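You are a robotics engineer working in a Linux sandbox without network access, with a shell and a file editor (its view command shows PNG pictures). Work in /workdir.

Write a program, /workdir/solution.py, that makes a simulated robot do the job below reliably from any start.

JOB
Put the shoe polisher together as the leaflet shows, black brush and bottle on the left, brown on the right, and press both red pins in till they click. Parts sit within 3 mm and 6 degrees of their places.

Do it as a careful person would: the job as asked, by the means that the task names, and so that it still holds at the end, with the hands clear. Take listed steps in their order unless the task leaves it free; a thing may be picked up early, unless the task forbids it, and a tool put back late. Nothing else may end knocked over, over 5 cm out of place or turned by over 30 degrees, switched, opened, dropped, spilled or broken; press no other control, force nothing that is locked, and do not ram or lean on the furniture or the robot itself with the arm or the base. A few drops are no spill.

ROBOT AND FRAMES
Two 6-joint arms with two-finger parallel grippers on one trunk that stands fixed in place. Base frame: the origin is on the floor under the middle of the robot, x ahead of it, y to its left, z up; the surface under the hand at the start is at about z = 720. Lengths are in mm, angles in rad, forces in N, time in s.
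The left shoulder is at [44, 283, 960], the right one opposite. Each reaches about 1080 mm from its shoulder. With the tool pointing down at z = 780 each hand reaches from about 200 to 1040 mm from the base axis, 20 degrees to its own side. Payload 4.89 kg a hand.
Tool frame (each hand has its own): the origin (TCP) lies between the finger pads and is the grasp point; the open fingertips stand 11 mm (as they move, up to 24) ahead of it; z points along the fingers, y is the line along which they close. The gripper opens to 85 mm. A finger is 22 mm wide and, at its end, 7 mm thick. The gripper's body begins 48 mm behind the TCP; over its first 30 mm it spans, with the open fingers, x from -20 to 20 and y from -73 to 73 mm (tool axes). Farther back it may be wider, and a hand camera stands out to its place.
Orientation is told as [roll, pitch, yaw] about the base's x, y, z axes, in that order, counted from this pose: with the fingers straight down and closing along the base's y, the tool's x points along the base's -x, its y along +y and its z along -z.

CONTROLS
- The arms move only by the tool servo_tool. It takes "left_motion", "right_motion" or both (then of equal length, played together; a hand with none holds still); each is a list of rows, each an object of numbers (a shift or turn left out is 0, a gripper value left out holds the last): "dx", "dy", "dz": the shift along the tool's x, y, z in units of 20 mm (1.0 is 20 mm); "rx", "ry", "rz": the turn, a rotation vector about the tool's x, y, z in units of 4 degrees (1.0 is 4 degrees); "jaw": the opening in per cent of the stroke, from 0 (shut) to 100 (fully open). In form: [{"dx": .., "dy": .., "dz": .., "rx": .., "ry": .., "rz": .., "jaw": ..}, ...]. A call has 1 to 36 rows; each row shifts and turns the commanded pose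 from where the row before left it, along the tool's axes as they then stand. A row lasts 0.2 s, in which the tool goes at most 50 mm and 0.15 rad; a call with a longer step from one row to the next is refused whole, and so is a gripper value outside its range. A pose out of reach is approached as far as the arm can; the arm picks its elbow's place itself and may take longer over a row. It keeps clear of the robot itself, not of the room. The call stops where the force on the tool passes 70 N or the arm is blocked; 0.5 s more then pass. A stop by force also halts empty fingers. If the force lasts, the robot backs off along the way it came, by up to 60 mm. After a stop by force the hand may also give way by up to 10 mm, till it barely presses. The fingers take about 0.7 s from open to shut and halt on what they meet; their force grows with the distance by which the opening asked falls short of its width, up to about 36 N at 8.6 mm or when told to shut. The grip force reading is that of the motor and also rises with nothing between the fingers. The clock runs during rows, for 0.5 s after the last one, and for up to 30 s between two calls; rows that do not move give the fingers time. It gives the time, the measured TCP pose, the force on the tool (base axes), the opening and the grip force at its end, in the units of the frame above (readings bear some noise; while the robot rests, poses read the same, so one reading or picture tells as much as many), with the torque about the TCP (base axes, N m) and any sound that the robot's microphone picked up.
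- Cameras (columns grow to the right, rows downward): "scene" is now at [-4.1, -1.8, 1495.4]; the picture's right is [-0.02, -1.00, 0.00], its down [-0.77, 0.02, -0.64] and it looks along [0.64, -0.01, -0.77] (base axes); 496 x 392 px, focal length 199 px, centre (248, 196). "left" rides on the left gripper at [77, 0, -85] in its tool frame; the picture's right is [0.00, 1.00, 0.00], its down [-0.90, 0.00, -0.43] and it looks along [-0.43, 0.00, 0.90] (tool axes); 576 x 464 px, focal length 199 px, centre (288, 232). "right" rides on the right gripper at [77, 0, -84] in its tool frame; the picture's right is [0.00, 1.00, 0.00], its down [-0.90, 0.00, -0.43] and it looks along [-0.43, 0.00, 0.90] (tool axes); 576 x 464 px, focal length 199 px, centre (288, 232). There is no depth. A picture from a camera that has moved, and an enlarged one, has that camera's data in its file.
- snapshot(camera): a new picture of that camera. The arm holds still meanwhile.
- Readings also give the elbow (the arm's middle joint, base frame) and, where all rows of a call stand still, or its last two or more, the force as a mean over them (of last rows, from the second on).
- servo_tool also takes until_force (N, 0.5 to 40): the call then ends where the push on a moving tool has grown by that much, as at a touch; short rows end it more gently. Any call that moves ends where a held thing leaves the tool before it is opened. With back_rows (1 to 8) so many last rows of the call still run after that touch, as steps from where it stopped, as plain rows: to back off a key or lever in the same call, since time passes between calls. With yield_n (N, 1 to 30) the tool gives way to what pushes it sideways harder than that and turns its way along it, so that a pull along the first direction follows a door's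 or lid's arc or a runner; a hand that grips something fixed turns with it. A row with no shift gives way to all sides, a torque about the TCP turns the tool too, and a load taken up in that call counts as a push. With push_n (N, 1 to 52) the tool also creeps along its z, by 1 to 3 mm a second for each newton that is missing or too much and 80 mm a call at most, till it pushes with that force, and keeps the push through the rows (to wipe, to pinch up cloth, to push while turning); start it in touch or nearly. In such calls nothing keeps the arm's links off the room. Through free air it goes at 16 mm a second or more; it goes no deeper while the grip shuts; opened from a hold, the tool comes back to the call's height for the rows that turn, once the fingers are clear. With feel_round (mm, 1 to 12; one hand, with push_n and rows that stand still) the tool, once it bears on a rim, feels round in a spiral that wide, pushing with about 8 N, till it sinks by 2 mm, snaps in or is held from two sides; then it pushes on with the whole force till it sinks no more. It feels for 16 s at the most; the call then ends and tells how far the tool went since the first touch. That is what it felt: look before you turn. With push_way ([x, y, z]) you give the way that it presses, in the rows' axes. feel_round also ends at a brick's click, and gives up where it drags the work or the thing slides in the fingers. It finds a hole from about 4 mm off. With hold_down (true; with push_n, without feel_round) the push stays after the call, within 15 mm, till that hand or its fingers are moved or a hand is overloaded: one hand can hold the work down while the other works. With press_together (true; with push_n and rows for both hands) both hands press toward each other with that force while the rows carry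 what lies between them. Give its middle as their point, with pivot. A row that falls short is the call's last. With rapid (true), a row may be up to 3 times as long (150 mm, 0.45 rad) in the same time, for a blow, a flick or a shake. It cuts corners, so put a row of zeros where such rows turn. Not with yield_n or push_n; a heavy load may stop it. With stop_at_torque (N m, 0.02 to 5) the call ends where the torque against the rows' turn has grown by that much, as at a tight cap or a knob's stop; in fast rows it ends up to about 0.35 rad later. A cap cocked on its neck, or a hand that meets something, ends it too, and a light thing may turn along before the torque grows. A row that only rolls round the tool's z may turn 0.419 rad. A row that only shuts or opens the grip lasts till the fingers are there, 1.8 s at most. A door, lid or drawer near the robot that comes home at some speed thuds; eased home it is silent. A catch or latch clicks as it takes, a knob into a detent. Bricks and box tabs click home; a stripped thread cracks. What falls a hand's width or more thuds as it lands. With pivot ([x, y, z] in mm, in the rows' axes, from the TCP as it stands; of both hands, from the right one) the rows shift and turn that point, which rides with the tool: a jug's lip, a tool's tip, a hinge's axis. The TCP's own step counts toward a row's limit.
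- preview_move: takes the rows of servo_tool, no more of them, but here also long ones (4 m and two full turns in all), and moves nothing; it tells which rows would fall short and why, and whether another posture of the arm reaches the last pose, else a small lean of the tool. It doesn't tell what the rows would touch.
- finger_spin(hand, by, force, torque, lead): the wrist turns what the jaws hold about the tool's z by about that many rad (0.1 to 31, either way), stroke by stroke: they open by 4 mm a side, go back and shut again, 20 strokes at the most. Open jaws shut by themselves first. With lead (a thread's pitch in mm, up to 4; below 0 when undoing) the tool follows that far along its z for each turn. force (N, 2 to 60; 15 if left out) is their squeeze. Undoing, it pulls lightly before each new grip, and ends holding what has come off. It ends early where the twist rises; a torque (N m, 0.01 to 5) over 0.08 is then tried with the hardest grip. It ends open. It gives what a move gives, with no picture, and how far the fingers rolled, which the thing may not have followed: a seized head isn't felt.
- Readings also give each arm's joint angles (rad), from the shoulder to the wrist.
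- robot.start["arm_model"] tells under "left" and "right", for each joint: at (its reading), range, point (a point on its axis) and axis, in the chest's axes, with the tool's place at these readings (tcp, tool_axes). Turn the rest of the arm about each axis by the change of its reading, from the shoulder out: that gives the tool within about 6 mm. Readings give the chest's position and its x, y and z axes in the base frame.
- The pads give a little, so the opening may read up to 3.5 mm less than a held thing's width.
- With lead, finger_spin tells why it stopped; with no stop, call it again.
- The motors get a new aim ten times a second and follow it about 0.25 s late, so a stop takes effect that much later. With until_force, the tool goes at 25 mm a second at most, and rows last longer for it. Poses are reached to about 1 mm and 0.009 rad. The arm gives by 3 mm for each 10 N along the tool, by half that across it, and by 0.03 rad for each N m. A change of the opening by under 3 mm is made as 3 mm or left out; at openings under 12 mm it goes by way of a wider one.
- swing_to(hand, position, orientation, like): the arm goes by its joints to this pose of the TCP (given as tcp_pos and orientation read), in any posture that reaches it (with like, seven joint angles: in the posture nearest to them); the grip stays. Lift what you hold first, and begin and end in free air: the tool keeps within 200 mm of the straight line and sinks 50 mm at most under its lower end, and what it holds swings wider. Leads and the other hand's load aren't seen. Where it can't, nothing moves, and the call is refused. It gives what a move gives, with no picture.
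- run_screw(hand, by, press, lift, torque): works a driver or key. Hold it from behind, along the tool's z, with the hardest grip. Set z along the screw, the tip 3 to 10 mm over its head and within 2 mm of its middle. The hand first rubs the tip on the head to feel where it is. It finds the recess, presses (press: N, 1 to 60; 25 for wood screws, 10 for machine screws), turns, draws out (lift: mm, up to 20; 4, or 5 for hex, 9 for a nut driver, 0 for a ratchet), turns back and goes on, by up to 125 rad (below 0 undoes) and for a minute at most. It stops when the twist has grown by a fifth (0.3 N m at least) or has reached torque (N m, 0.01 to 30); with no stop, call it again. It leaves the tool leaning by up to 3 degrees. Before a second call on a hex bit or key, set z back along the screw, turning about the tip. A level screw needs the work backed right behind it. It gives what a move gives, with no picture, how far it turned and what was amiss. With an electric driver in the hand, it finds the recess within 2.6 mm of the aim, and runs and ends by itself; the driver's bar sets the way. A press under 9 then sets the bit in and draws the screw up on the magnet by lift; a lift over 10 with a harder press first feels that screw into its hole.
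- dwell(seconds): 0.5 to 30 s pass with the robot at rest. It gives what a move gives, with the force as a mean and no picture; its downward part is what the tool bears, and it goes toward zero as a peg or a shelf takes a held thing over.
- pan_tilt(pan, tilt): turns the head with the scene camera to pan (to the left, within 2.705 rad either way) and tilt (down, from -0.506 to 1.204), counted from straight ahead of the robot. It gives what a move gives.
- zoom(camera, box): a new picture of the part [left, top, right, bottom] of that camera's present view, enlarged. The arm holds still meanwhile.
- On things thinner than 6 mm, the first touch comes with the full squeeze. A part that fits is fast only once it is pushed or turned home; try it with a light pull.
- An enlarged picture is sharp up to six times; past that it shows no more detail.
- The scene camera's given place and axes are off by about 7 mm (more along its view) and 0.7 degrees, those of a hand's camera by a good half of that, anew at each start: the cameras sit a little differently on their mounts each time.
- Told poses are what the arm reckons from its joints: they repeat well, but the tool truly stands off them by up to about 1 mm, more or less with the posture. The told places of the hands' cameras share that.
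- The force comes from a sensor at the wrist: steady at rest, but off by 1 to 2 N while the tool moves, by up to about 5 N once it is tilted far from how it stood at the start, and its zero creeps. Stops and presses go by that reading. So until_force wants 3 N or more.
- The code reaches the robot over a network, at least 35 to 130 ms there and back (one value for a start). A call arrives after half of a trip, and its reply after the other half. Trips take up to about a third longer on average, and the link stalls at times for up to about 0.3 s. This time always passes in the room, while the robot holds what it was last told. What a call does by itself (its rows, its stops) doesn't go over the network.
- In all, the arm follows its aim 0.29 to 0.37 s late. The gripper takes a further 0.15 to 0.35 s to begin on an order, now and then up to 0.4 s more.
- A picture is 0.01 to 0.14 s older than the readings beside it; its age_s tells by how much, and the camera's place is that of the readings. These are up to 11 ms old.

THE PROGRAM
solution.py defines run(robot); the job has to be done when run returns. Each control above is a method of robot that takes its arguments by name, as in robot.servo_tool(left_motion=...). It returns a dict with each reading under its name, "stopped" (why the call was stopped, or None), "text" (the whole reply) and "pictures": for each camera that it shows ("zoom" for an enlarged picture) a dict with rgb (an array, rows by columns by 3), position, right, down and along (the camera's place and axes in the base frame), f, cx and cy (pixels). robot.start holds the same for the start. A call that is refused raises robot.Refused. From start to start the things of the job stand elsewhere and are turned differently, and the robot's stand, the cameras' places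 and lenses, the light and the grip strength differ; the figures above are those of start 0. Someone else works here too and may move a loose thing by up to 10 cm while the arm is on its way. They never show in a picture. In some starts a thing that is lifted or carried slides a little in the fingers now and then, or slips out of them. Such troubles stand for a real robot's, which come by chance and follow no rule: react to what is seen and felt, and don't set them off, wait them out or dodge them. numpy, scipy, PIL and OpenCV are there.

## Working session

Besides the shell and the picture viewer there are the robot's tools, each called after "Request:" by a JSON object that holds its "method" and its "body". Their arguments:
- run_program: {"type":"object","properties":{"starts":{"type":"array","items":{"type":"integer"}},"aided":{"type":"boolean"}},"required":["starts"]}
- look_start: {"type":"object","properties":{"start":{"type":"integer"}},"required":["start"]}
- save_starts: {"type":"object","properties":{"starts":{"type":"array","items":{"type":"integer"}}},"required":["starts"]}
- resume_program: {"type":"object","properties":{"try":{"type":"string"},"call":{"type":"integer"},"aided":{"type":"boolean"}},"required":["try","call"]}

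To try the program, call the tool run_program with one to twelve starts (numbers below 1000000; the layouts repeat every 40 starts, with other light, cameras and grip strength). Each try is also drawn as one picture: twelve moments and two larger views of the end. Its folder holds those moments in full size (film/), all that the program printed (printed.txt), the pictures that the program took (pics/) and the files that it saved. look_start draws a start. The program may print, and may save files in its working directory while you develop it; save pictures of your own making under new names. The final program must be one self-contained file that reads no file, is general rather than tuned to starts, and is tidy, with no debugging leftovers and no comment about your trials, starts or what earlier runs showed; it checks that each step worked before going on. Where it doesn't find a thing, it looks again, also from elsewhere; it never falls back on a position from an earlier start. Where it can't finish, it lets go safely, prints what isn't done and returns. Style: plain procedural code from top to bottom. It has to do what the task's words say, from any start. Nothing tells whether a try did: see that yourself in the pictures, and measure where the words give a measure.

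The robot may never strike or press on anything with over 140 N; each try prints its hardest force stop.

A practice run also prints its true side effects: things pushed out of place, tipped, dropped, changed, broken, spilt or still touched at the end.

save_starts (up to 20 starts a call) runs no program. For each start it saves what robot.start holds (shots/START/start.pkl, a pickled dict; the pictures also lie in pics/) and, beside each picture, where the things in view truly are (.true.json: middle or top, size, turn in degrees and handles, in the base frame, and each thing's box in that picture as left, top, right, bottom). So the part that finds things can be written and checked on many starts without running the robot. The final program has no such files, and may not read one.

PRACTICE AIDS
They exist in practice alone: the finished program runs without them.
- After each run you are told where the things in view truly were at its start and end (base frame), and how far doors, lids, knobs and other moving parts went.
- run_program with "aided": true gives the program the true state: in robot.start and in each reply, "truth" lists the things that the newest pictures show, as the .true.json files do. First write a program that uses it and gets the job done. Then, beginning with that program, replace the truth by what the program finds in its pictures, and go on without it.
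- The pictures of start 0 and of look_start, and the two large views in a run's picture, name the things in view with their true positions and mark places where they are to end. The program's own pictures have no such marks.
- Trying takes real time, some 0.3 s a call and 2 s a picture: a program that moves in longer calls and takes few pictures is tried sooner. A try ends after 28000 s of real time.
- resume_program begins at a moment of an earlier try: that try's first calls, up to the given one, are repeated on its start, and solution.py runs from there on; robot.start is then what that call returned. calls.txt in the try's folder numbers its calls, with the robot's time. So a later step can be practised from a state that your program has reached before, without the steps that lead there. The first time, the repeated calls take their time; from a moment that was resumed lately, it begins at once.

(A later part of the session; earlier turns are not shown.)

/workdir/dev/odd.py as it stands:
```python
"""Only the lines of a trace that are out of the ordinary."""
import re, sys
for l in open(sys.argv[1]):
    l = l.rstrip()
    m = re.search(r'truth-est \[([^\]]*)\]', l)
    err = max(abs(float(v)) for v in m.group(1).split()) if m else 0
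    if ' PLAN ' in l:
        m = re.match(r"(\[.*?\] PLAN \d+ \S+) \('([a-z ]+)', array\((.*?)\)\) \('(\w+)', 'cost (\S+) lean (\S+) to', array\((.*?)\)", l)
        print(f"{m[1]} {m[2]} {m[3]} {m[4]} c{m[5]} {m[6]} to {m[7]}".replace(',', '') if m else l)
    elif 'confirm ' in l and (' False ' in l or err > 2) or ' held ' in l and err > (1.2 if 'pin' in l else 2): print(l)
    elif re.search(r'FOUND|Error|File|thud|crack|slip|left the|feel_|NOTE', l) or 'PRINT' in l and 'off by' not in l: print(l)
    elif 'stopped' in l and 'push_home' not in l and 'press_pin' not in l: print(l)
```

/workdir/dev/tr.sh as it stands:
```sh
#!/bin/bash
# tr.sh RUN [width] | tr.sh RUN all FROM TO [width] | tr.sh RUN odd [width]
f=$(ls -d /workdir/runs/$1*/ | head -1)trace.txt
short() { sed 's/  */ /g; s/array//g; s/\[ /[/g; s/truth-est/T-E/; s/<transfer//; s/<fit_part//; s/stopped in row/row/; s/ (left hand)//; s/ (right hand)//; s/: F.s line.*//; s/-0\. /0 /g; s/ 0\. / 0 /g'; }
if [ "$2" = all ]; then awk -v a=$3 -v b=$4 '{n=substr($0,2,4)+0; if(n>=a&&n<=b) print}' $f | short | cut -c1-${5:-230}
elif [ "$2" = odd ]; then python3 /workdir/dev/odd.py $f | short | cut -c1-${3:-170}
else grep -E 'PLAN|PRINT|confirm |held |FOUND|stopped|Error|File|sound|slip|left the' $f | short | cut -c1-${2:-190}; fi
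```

Request:
{"method": "run_program", "body": {"starts": [20,21,22,23,24,25,26,27], "aided": true}}

```text
start 20: the program ran to its end; ended at 1279 s after 607 calls; force stops 0; side effects: none; picture: runs/029_start20/film.png
truly, at the start (base frame, mm): metal flange middle [685.0, 170.0, 747.0], turned 0.0 degrees; black brush wheel middle [795.0, 215.0, 772.0], turned 0.0 degrees; yellow spacer middle [685.0, 270.0, 742.0], turned 180.0 degrees; felt buff middle [795.0, 282.0, 771.0], turned 2.0 degrees; metal flange middle [685.0, 220.0, 747.0], turned 0.0 degrees; green splash guard middle [844.0, -2.0, 732.0], turned -91.0 degrees; black cream bottle middle [574.0, 130.0, 766.0], turned -38.0 degrees; metal flange middle [685.0, -410.0, 747.0], turned 0.0 degrees; brown brush wheel middle [795.0, -455.0, 772.0], turned 0.0 degrees; yellow spacer middle [685.0, -510.0, 742.0], turned 180.0 degrees; felt buff middle [795.0, -522.0, 771.0], turned 3.0 degrees; metal flange middle [685.0, -460.0, 747.0], turned 0.0 degrees; green splash guard middle [819.0, -363.0, 789.0], turned -90.0 degrees; brown cream bottle middle [636.0, -431.0, 766.0], turned 179.0 degrees; red locking pin middle [528.0, 186.0, 736.0], turned 142.0 degrees; red locking pin middle [628.0, -506.0, 736.0], turned -166.0 degrees
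truly, at the end (base frame, mm): metal flange middle [700.0, -42.0, 795.0], turned 180.0 degrees; black brush wheel middle [700.0, -23.0, 795.0], turned 180.0 degrees; yellow spacer middle [700.0, 0.0, 795.0], turned 180.0 degrees; felt buff middle [700.0, 19.0, 795.0], turned 180.0 degrees; metal flange middle [700.0, 34.0, 795.0], turned 180.0 degrees; green splash guard middle [736.0, -4.0, 803.0], turned -90.0 degrees; black cream bottle middle [700.0, -91.0, 844.0], turned -31.0 degrees; metal flange middle [700.0, -198.0, 795.0], turned 0.0 degrees; brown brush wheel middle [700.0, -217.0, 795.0], turned 180.0 degrees; yellow spacer middle [700.0, -240.0, 795.0], turned 180.0 degrees; felt buff middle [700.0, -259.0, 795.0], turned 180.0 degrees; metal flange middle [700.0, -274.0, 795.0], turned 180.0 degrees; green splash guard middle [736.0, -236.0, 803.0], turned -90.0 degrees; brown cream bottle middle [701.0, -148.0, 844.0], turned 176.0 degrees; red locking pin middle [700.0, 47.0, 799.0], turned 119.0 degrees; red locking pin middle [700.0, -286.0, 799.0], turned -87.0 degrees

start 21: the program ran to its end; ended at 1285 s after 628 calls; force stops 0; side effects: none; picture: runs/029_start21/film.png
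truly, at the start (base frame, mm): metal flange middle [635.0, 320.0, 747.0], turned 0.0 degrees; black brush wheel middle [745.0, 365.0, 772.0], turned 0.0 degrees; yellow spacer middle [635.0, 420.0, 742.0], turned 180.0 degrees; felt buff middle [745.0, 432.0, 771.0], turned 0.0 degrees; metal flange middle [635.0, 370.0, 747.0], turned 0.0 degrees; green splash guard middle [797.0, 99.0, 738.0], turned -120.0 degrees; black cream bottle middle [470.0, 312.0, 766.0], turned -33.0 degrees; metal flange middle [635.0, -260.0, 747.0], turned 0.0 degrees; brown brush wheel middle [745.0, -305.0, 772.0], turned 0.0 degrees; yellow spacer middle [635.0, -360.0, 742.0], turned 180.0 degrees; felt buff middle [745.0, -372.0, 771.0], turned 0.0 degrees; metal flange middle [635.0, -310.0, 747.0], turned 0.0 degrees; green splash guard middle [807.0, -68.0, 731.0], turned 86.0 degrees; brown cream bottle middle [587.0, -205.0, 766.0], turned -177.0 degrees; red locking pin middle [502.0, 376.0, 736.0], turned 76.0 degrees; red locking pin middle [530.0, -384.0, 736.0], turned 158.0 degrees
truly, at the end (base frame, mm): metal flange middle [650.0, 108.0, 795.0], turned -180.0 degrees; black brush wheel middle [650.0, 127.0, 795.0], turned -180.0 degrees; yellow spacer middle [650.0, 150.0, 795.0], turned -180.0 degrees; felt buff middle [650.0, 169.0, 795.0], turned -180.0 degrees; metal flange middle [650.0, 184.0, 795.0], turned 0.0 degrees; green splash guard middle [686.0, 146.0, 803.0], turned -90.0 degrees; black cream bottle middle [650.0, 60.0, 844.0], turned -37.0 degrees; metal flange middle [650.0, -48.0, 795.0], turned -180.0 degrees; brown brush wheel middle [650.0, -67.0, 795.0], turned 0.0 degrees; yellow spacer middle [650.0, -90.0, 795.0], turned -180.0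 degrees; felt buff middle [650.0, -109.0, 795.0], turned -180.0 degrees; metal flange middle [650.0, -124.0, 795.0], turned 0.0 degrees; green splash guard middle [686.0, -86.0, 803.0], turned -90.0 degrees; brown cream bottle middle [651.0, 1.0, 844.0], turned -175.0 degrees; red locking pin middle [650.0, 196.0, 799.0], turned 42.0 degrees; red locking pin middle [650.0, -137.0, 799.0], turned -134.0 degrees

start 22: the program ran to its end; ended at 1188 s after 597 calls; force stops 0; side effects: none; picture: runs/029_start22/film.png
truly, at the start (base frame, mm): metal flange middle [735.0, 220.0, 747.0], turned 0.0 degrees; black brush wheel middle [845.0, 265.0, 772.0], turned 0.0 degrees; yellow spacer middle [735.0, 320.0, 742.0], turned 180.0 degrees; felt buff middle [845.0, 332.0, 771.0], turned 2.0 degrees; metal flange middle [735.0, 270.0, 747.0], turned 0.0 degrees; green splash guard middle [891.0, 125.0, 745.0], turned -173.0 degrees; black cream bottle middle [615.0, 77.0, 766.0], turned 175.0 degrees; metal flange middle [735.0, -360.0, 747.0], turned 0.0 degrees; brown brush wheel middle [845.0, -405.0, 772.0], turned 0.0 degrees; yellow spacer middle [735.0, -460.0, 742.0], turned 180.0 degrees; felt buff middle [845.0, -472.0, 771.0], turned 2.0 degrees; metal flange middle [735.0, -410.0, 747.0], turned 0.0 degrees; green splash guard middle [812.0, -309.0, 736.0], turned 179.0 degrees; brown cream bottle middle [665.0, -378.0, 766.0], turned -5.0 degrees; red locking pin middle [618.0, 167.0, 736.0], turned -175.0 degrees; red locking pin middle [672.0, -507.0, 736.0], turned 138.0 degrees
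truly, at the end (base frame, mm): metal flange middle [750.0, 8.0, 795.0], turned -180.0 degrees; black brush wheel middle [750.0, 27.0, 795.0], turned 0.0 degrees; yellow spacer middle [750.0, 50.0, 795.0], turned -180.0 degrees; felt buff middle [750.0, 69.0, 795.0], turned -180.0 degrees; metal flange middle [750.0, 84.0, 795.0], turned 0.0 degrees; green splash guard middle [786.0, 46.0, 803.0], turned -90.0 degrees; black cream bottle middle [751.0, -41.0, 844.0], turned 169.0 degrees; metal flange middle [750.0, -148.0, 795.0], turned -180.0 degrees; brown brush wheel middle [750.0, -167.0, 795.0], turned -180.0 degrees; yellow spacer middle [750.0, -190.0, 795.0], turned 180.0 degrees; felt buff middle [750.0, -209.0, 795.0], turned 0.0 degrees; metal flange middle [750.0, -224.0, 795.0], turned 180.0 degrees; green splash guard middle [786.0, -186.0, 803.0], turned -90.0 degrees; brown cream bottle middle [751.0, -99.0, 844.0], turned -11.0 degrees; red locking pin middle [750.0, 96.0, 799.0], turned 97.0 degrees; red locking pin middle [750.0, -237.0, 799.0], turned -45.0 degrees

start 23: the program ran to its end; ended at 1612 s after 837 calls; force stops 0; side effects: none; picture: runs/029_start23/film.png
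truly, at the start (base frame, mm): metal flange middle [685.0, 370.0, 747.0], turned 0.0 degrees; black brush wheel middle [795.0, 415.0, 772.0], turned 0.0 degrees; yellow spacer middle [685.0, 470.0, 742.0], turned 180.0 degrees; felt buff middle [795.0, 482.0, 771.0], turned 0.0 degrees; metal flange middle [685.0, 420.0, 747.0], turned 0.0 degrees; green splash guard middle [881.0, 40.0, 731.0], turned 73.0 degrees; black cream bottle middle [530.0, 358.0, 766.0], turned -66.0 degrees; metal flange middle [685.0, -210.0, 747.0], turned 0.0 degrees; brown brush wheel middle [795.0, -255.0, 772.0], turned 0.0 degrees; yellow spacer middle [685.0, -310.0, 742.0], turned 180.0 degrees; felt buff middle [795.0, -322.0, 771.0], turned 0.0 degrees; metal flange middle [685.0, -260.0, 747.0], turned 0.0 degrees; green splash guard middle [842.0, -183.0, 731.0], turned 75.0 degrees; brown cream bottle middle [681.0, -143.0, 766.0], turned 179.0 degrees; red locking pin middle [533.0, 478.0, 736.0], turned 109.0 degrees; red locking pin middle [570.0, -223.0, 736.0], turned 152.0 degrees
truly, at the end (base frame, mm): metal flange middle [700.0, 158.0, 795.0], turned 180.0 degrees; black brush wheel middle [700.0, 177.0, 795.0], turned 0.0 degrees; yellow spacer middle [700.0, 200.0, 795.0], turned 180.0 degrees; felt buff middle [700.0, 219.0, 795.0], turned 0.0 degrees; metal flange middle [700.0, 234.0, 795.0], turned 0.0 degrees; green splash guard middle [736.0, -36.0, 803.0], turned -90.0 degrees; black cream bottle middle [701.0, 109.0, 844.0], turned -74.0 degrees; metal flange middle [700.0, 2.0, 795.0], turned 180.0 degrees; brown brush wheel middle [700.0, -17.0, 795.0], turned 180.0 degrees; yellow spacer middle [700.0, -40.0, 795.0], turned 180.0 degrees;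 felt buff middle [700.0, -59.0, 795.0], turned 180.0 degrees; metal flange middle [700.0, -74.0, 795.0], turned 0.0 degrees; green splash guard middle [736.0, 196.0, 803.0], turned -90.0 degrees; brown cream bottle middle [701.0, 51.0, 844.0], turned -179.0 degrees; red locking pin middle [700.0, 246.0, 799.0], turned 98.0 degrees; red locking pin middle [700.0, -87.0, 799.0], turned -57.0 degrees
The black brush slipped out of the fingers.
The guard slipped out of the fingers.

start 24: the program ran to its end; ended at 1210 s after 586 calls; force stops 0; side effects: none; picture: runs/029_start24/film.png
truly, at the start (base frame, mm): metal flange middle [685.0, 270.0, 747.0], turned 0.0 degrees; black brush wheel middle [795.0, 315.0, 772.0], turned 0.0 degrees; yellow spacer middle [685.0, 370.0, 742.0], turned -180.0 degrees; felt buff middle [795.0, 382.0, 771.0], turned -1.0 degrees; metal flange middle [685.0, 320.0, 747.0], turned 0.0 degrees; green splash guard middle [863.0, 39.0, 736.0], turned -17.0 degrees; black cream bottle middle [628.0, 310.0, 766.0], turned 61.0 degrees; metal flange middle [685.0, -310.0, 747.0], turned 0.0 degrees; brown brush wheel middle [795.0, -355.0, 772.0], turned 0.0 degrees; yellow spacer middle [685.0, -410.0, 742.0], turned -180.0 degrees; felt buff middle [795.0, -422.0, 771.0], turned -1.0 degrees; metal flange middle [685.0, -360.0, 747.0], turned 0.0 degrees; green splash guard middle [880.0, -148.0, 735.0], turned 152.0 degrees; brown cream bottle middle [559.0, -201.0, 766.0], turned -177.0 degrees; red locking pin middle [575.0, 386.0, 736.0], turned -116.0 degrees; red locking pin middle [569.0, -371.0, 736.0], turned -149.0 degrees
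truly, at the end (base frame, mm): metal flange middle [700.0, 58.0, 795.0], turned 0.0 degrees; black brush wheel middle [700.0, 77.0, 795.0], turned -180.0 degrees; yellow spacer middle [700.0, 100.0, 795.0], turned 0.0 degrees; felt buff middle [700.0, 119.0, 795.0], turned -180.0 degrees; metal flange middle [700.0, 134.0, 795.0], turned -180.0 degrees; green splash guard middle [736.0, 96.0, 803.0], turned -90.0 degrees; black cream bottle middle [701.0, 9.0, 844.0], turned 59.0 degrees; metal flange middle [700.0, -98.0, 795.0], turned -180.0 degrees; brown brush wheel middle [700.0, -117.0, 795.0], turned 0.0 degrees; yellow spacer middle [700.0, -140.0, 795.0], turned -180.0 degrees; felt buff middle [700.0, -159.0, 795.0], turned 0.0 degrees; metal flange middle [700.0, -174.0, 795.0], turned 180.0 degrees; green splash guard middle [736.0, -136.0, 803.0], turned -90.0 degrees; brown cream bottle middle [701.0, -49.0, 844.0], turned -171.0 degrees; red locking pin middle [700.0, 147.0, 799.0], turned 135.0 degrees; red locking pin middle [700.0, -186.0, 799.0], turned -137.0 degrees

start 25: the program ran to its end; ended at 1301 s after 638 calls; force stops 0; side effects: none; picture: runs/029_start25/film.png
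truly, at the start (base frame, mm): metal flange middle [735.0, 220.0, 747.0], turned 0.0 degrees; black brush wheel middle [845.0, 265.0, 772.0], turned 0.0 degrees; yellow spacer middle [735.0, 320.0, 742.0], turned 180.0 degrees; felt buff middle [845.0, 332.0, 771.0], turned 2.0 degrees; metal flange middle [735.0, 270.0, 747.0], turned 0.0 degrees; green splash guard middle [901.0, 0.0, 731.0], turned 76.0 degrees; black cream bottle middle [726.0, 146.0, 766.0], turned 82.0 degrees; metal flange middle [735.0, -360.0, 747.0], turned 0.0 degrees; brown brush wheel middle [845.0, -405.0, 772.0], turned 0.0 degrees; yellow spacer middle [735.0, -460.0, 742.0], turned 180.0 degrees; felt buff middle [845.0, -472.0, 771.0], turned 2.0 degrees; metal flange middle [735.0, -410.0, 747.0], turned 0.0 degrees; green splash guard middle [648.0, -272.0, 743.0], turned 157.0 degrees; brown cream bottle middle [727.0, -293.0, 766.0], turned -126.0 degrees; red locking pin middle [542.0, 227.0, 727.0], turned 178.0 degrees; red locking pin middle [656.0, -473.0, 736.0], turned -82.0 degrees
truly, at the end (base frame, mm): metal flange middle [750.0, 8.0, 795.0], turned 0.0 degrees; black brush wheel middle [750.0, 27.0, 795.0], turned 180.0 degrees; yellow spacer middle [750.0, 50.0, 795.0], turned 180.0 degrees; felt buff middle [750.0, 69.0, 795.0], turned 0.0 degrees; metal flange middle [750.0, 84.0, 795.0], turned 180.0 degrees; green splash guard middle [786.0, 46.0, 803.0], turned -90.0 degrees; black cream bottle middle [750.0, -41.0, 844.0], turned 79.0 degrees; metal flange middle [750.0, -148.0, 795.0], turned 0.0 degrees; brown brush wheel middle [750.0, -167.0, 795.0], turned 0.0 degrees; yellow spacer middle [750.0, -190.0, 795.0], turned 180.0 degrees; felt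 buff middle [750.0, -209.0, 795.0], turned 0.0 degrees; metal flange middle [750.0, -224.0, 795.0], turned 180.0 degrees; green splash guard middle [786.0, -186.0, 803.0], turned -90.0 degrees; brown cream bottle middle [750.0, -98.0, 844.0], turned -101.0 degrees; red locking pin middle [750.0, 96.0, 799.0], turned -165.0 degrees; red locking pin middle [750.0, -237.0, 799.0], turned -105.0 degrees

start 26: the program ran to its end; ended at 1212 s after 595 calls; force stops 0; side effects: none; picture: runs/029_start26/film.png
truly, at the start (base frame, mm): metal flange middle [735.0, 370.0, 747.0], turned 0.0 degrees; black brush wheel middle [845.0, 415.0, 772.0], turned 0.0 degrees; yellow spacer middle [735.0, 470.0, 742.0], turned 180.0 degrees; felt buff middle [845.0, 482.0, 771.0], turned -1.0 degrees; metal flange middle [735.0, 420.0, 747.0], turned 0.0 degrees; green splash guard middle [872.0, 346.0, 736.0], turned 103.0 degrees; black cream bottle middle [662.0, 296.0, 766.0], turned 63.0 degrees; metal flange middle [735.0, -210.0, 747.0], turned 0.0 degrees; brown brush wheel middle [845.0, -255.0, 772.0], turned 0.0 degrees; yellow spacer middle [735.0, -310.0, 742.0], turned 180.0 degrees; felt buff middle [845.0, -322.0, 771.0], turned -1.0 degrees; metal flange middle [735.0, -260.0, 747.0], turned 0.0 degrees; green splash guard middle [906.0, -128.0, 731.0], turned 79.0 degrees; brown cream bottle middle [642.0, -177.0, 766.0], turned -156.0 degrees; red locking pin middle [609.0, 486.0, 736.0], turned 79.0 degrees; red locking pin middle [627.0, -260.0, 736.0], turned -4.0 degrees
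truly, at the end (base frame, mm): metal flange middle [750.0, 158.0, 795.0], turned 0.0 degrees; black brush wheel middle [750.0, 177.0, 795.0], turned 180.0 degrees; yellow spacer middle [750.0, 200.0, 795.0], turned 180.0 degrees; felt buff middle [750.0, 219.0, 795.0], turned 180.0 degrees; metal flange middle [750.0, 234.0, 795.0], turned 180.0 degrees; green splash guard middle [786.0, 196.0, 803.0], turned -90.0 degrees; black cream bottle middle [751.0, 108.0, 844.0], turned 57.0 degrees; brown brush wheel middle [750.0, -17.0, 795.0], turned 0.0 degrees; yellow spacer middle [750.0, -40.0, 795.0], turned 180.0 degrees; felt buff middle [750.0, -59.0, 795.0], turned 0.0 degrees; metal flange middle [750.0, -74.0, 795.0], turned 180.0 degrees; green splash guard middle [786.0, -36.0, 803.0], turned -90.0 degrees; brown cream bottle middle [751.0, 51.0, 844.0], turned -154.0 degrees; red locking pin middle [750.0, 247.0, 799.0], turned 107.0 degrees; red locking pin middle [750.0, -86.0, 799.0], turned -105.0 degrees

start 27: the program ran to its end; ended at 1159 s after 568 calls; force stops 0; side effects: none; picture: runs/029_start27/film.png
truly, at the start (base frame, mm): metal flange middle [685.0, 220.0, 747.0], turned 0.0 degrees; black brush wheel middle [795.0, 265.0, 772.0], turned 0.0 degrees; yellow spacer middle [685.0, 320.0, 742.0], turned 180.0 degrees; felt buff middle [795.0, 332.0, 771.0], turned 1.0 degrees; metal flange middle [685.0, 270.0, 747.0], turned 0.0 degrees; green splash guard middle [861.0, 21.0, 736.0], turned -14.0 degrees; black cream bottle middle [568.0, 103.0, 766.0], turned -17.0 degrees; metal flange middle [685.0, -360.0, 747.0], turned 0.0 degrees; brown brush wheel middle [795.0, -406.0, 772.0], turned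 -1.0 degrees; yellow spacer middle [685.0, -460.0, 742.0], turned 180.0 degrees; felt buff middle [795.0, -472.0, 771.0], turned 1.0 degrees; metal flange middle [685.0, -410.0, 747.0], turned 0.0 degrees; green splash guard middle [845.0, -335.0, 731.0], turned 75.0 degrees; brown cream bottle middle [583.0, -321.0, 766.0], turned -43.0 degrees; red locking pin middle [556.0, 231.0, 736.0], turned 82.0 degrees; red locking pin middle [573.0, -447.0, 736.0], turned 150.0 degrees
truly, at the end (base frame, mm): metal flange middle [700.0, 8.0, 795.0], turned 180.0 degrees; black brush wheel middle [700.0, 27.0, 795.0], turned 0.0 degrees; yellow spacer middle [700.0, 50.0, 795.0], turned 0.0 degrees; felt buff middle [700.0, 69.0, 795.0], turned 180.0 degrees; metal flange middle [700.0, 84.0, 795.0], turned 0.0 degrees; green splash guard middle [736.0, 46.0, 803.0], turned -90.0 degrees; black cream bottle middle [700.0, -41.0, 844.0], turned -23.0 degrees; metal flange middle [700.0, -148.0, 795.0], turned 180.0 degrees; brown brush wheel middle [700.0, -167.0, 795.0], turned 0.0 degrees; yellow spacer middle [700.0, -190.0, 795.0], turned 0.0 degrees; felt buff middle [700.0, -209.0, 795.0], turned 0.0 degrees; metal flange middle [700.0, -224.0, 795.0], turned 0.0 degrees; green splash guard middle [736.0, -186.0, 803.0], turned -90.0 degrees; brown cream bottle middle [700.0, -99.0, 844.0], turned -45.0 degrees; red locking pin middle [700.0, 96.0, 799.0], turned 106.0 degrees; red locking pin middle [700.0, -237.0, 799.0], turned -44.0 degrees
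```

```bash
cd /workdir; for s in 20 21 22 23 24 25 26 27; do echo "=== $s"; dev/tr.sh 029_start$s odd 150 | grep -v "feel_height\|NOTE calib\|PLAN.* c[01]\.\|PLAN.*c-0\|PLAN.*pin.* c2\|memory\|FOUND.*missing {.*\(post\|stand\)" ; done
```

```text
=== 20
[62 102.9] PLAN 0 6.2s guard [143.7 117.7 2.8] left c9.3 17/10 to [-140. 90. 7.7]
[289 605.5] held buff change [-2.2 -0.7 8. ] [0.7 -2.5 -0.7] (T-E [-1.4 -0.5 -14.2] tilt 90)
[389 825.8] held pin change [2.4 0.3 -3. ] [-0.1 -26.5 -0.2] (T-E [-0.3 -1.3 -2.3] tilt 1)
=== 21
[350 725.6] r bring_home<carry_out 2 rows push_=6 feel_=2.5 p [-10.1 -186.3 94. ] miss [0. 0 -8.5] F [-1.6, -0.4, 3.2] gap 13.5 the right tool went si
[397 811.7] confirm pin [140, 141] False mark 0.41 [-111.6 419.7 7.5] moved [0. 0 0.] axis [-69. 72. 2.] (T-E [61.7 -29.4 -0.3] tilt 90)
[397 811.7] NOTE forget None ['pin'] approach<carry_out
[401 816.6] NOTE search 0
[412 840.3] FOUND 0.6s missing {}
[419 850.0] confirm pin [154, 155] True mark 0.74 [-54.8 382.6 7. ] moved [0.8 -1.8 -0.8] axis [-74. 67. 1.] (T-E [-0.7 2.1 0.2] tilt 90)
[566 1154.1] NOTE no plan 19 guard
[566 1154.1] NOTE look again guard [143.5 -96.4 -0.6] 0.83 loosen<assemble<_run_code
=== 22
[157 318.2] NOTE look again guard [62.2 -238.4 7.6] 0.00 transfer<carry_out<assemble
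[385 762.2] confirm pin [136, 137] False mark 0.37 [-133.2 247.2 7.5] moved [0. 0 0.] axis [-13. 99. -0.] (T-E [38.9 -43.3 -0.5] tilt 90)
[385 762.2] NOTE forget None ['pin'] approach<carry_out
[389 767.9] NOTE search 0
=== 23
[149 283.5] PRINT The black brush slipped out of the fingers.
[149 283.5] NOTE forget None ['black brush'] transfer<carry_out<assemble
[153 287.4] NOTE search 0
[164 311.4] FOUND 2.2s missing {}
[167 311.4] PLAN 5 0.1s black brush [71.5 243.5 14.9] left c5.0 44/45 to [0. 97. 66.]
[177 332.0] NOTE look again black brush [72.3 242.9 14.2] 0.00 transfer<carry_out<assemble
[185 343.4] PLAN 6 0.1s black brush [86.5 214.4 14.5] left c5.2 35/55 to [0. 97. 66.]
[195 360.9] NOTE look again black brush [86.4 214.7 14.1] 0.00 transfer<carry_out<assemble
[200 372.0] NOTE second_opinion
[200 372.0] NOTE search 1
[225 413.8] FOUND 13.1s missing {'black brush': 1}
[228 413.8] PLAN 7 0.1s black brush [89.9 213.1 14.8] left c5.1 44/45 to [0. 97. 66.]
[238 444.9] NOTE look again black brush [90.7 213.1 14.3] 0.00 transfer<carry_out<assemble
[246 457.0] PLAN 8 5.5s black brush [90.5 213. 14.4] left c7.6 45/45 to [-140. 150. 44.4]
[256 480.3] NOTE look again black brush [90.9 213.3 14.3] 0.00 transfer<carry_out<assemble
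[264 492.3] PLAN 9 5.4s black brush [90.5 212.9 14.4] left c7.7 35/55 to [-140. 150. 44.4]
[512 987.9] NOTE look again pin [-125.5 -293.8 5.9] 0.00 transfer<carry_out<assemble
[516 994.3] confirm pin [195, 196] False mark 0.00 [-125.5 -293.8 5.9] moved [0. 0 0.] axis [48. 87. -3.] (T-E [41.3 88.5 0.8] tilt 90)
[518 999.1] confirm pin [195, 196, 197] False mark 0.00 [-125.5 -293.8 5.9] moved [0. 0 0.] axis [48. 87. -3.] (T-E [41.3 88.5 0.8] tilt 90)
[518 999.1] NOTE forget None ['pin'] look_again<carry_out
[522 1004.1] NOTE search 0
[533 1026.5] FOUND 0.6s missing {}
[611 1189.0] r bring_home<carry_out 2 rows push_=6 feel_=2.5 p [16.3 -183.4 95.3] miss [0.6 -0.4 -8.5] F [-1.3, -1.3, 2.0] gap 13.5 the right tool wen
[758 1464.8] PRINT The guard slipped out of the fingers.
[758 1464.8] NOTE forget None ['guard'] transfer<carry_out<assemble
[762 1469.6] NOTE search 0
[772 1486.9] FOUND 3.4s missing {}
[797 1530.5] PLAN 30 0.3s guard [-139.6 -241.2 6.6] left c2.0 45/20 to [38. 116. 74.]
[810 1558.6] held guard change [-0.5 0.5 0.1] [-0.7 -0.5 -0.3] (T-E [-4.7 -0.6 -1.5] tilt 4)
[814 1577.0] l bring_home<carry_out 2 rows push_=10.0 feel_=4 p [34.3 117.5 150.8] miss [3.2 1.1 -17.6] F [-0.5, 0.4, 1.4] gap 36.0 the left tool went
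=== 24
[406 850.7] held pin change [1. 0.8 0.9] [0.5 0.2 -1. ] (T-E [-0.3 -0.3 1.6] tilt 3)
=== 25
=== 26
=== 27
[345 710.8] l bring_home<carry_out 2 rows push_=6 feel_=2.5 p [-11. 185.9 94.2] miss [-0.1 0 -8.5] F [0.7, -0.3, 2.0] gap 13.6 the left tool went sinc
```

```bash
cd /workdir; ls; wc -l src/*.py; cat build.sh
```

```text
build.sh
dev
mont.py
pics
runs
shots
solution.py
src
start0
v
    91 src/10_base.py
   272 src/15_shapes.py
   116 src/20_motion.py
   174 src/30_fit.py
   202 src/35_search.py
   325 src/40_table.py
   274 src/50_plan.py
   622 src/60_job.py
  2076 total
#!/bin/bash
# ./build.sh [dev]
cd /workdir; cat src/*.py | sed -e :a -e '/^\n*$/{$d;N;ba' -e '}' > solution.py
[ "$1" = dev ] && cat dev/wrap.py >> solution.py
[ -n "$2" ] && cat "$2" >> solution.py
python3 -c "import ast;ast.parse(open('solution.py').read())"; wc -l solution.py
```

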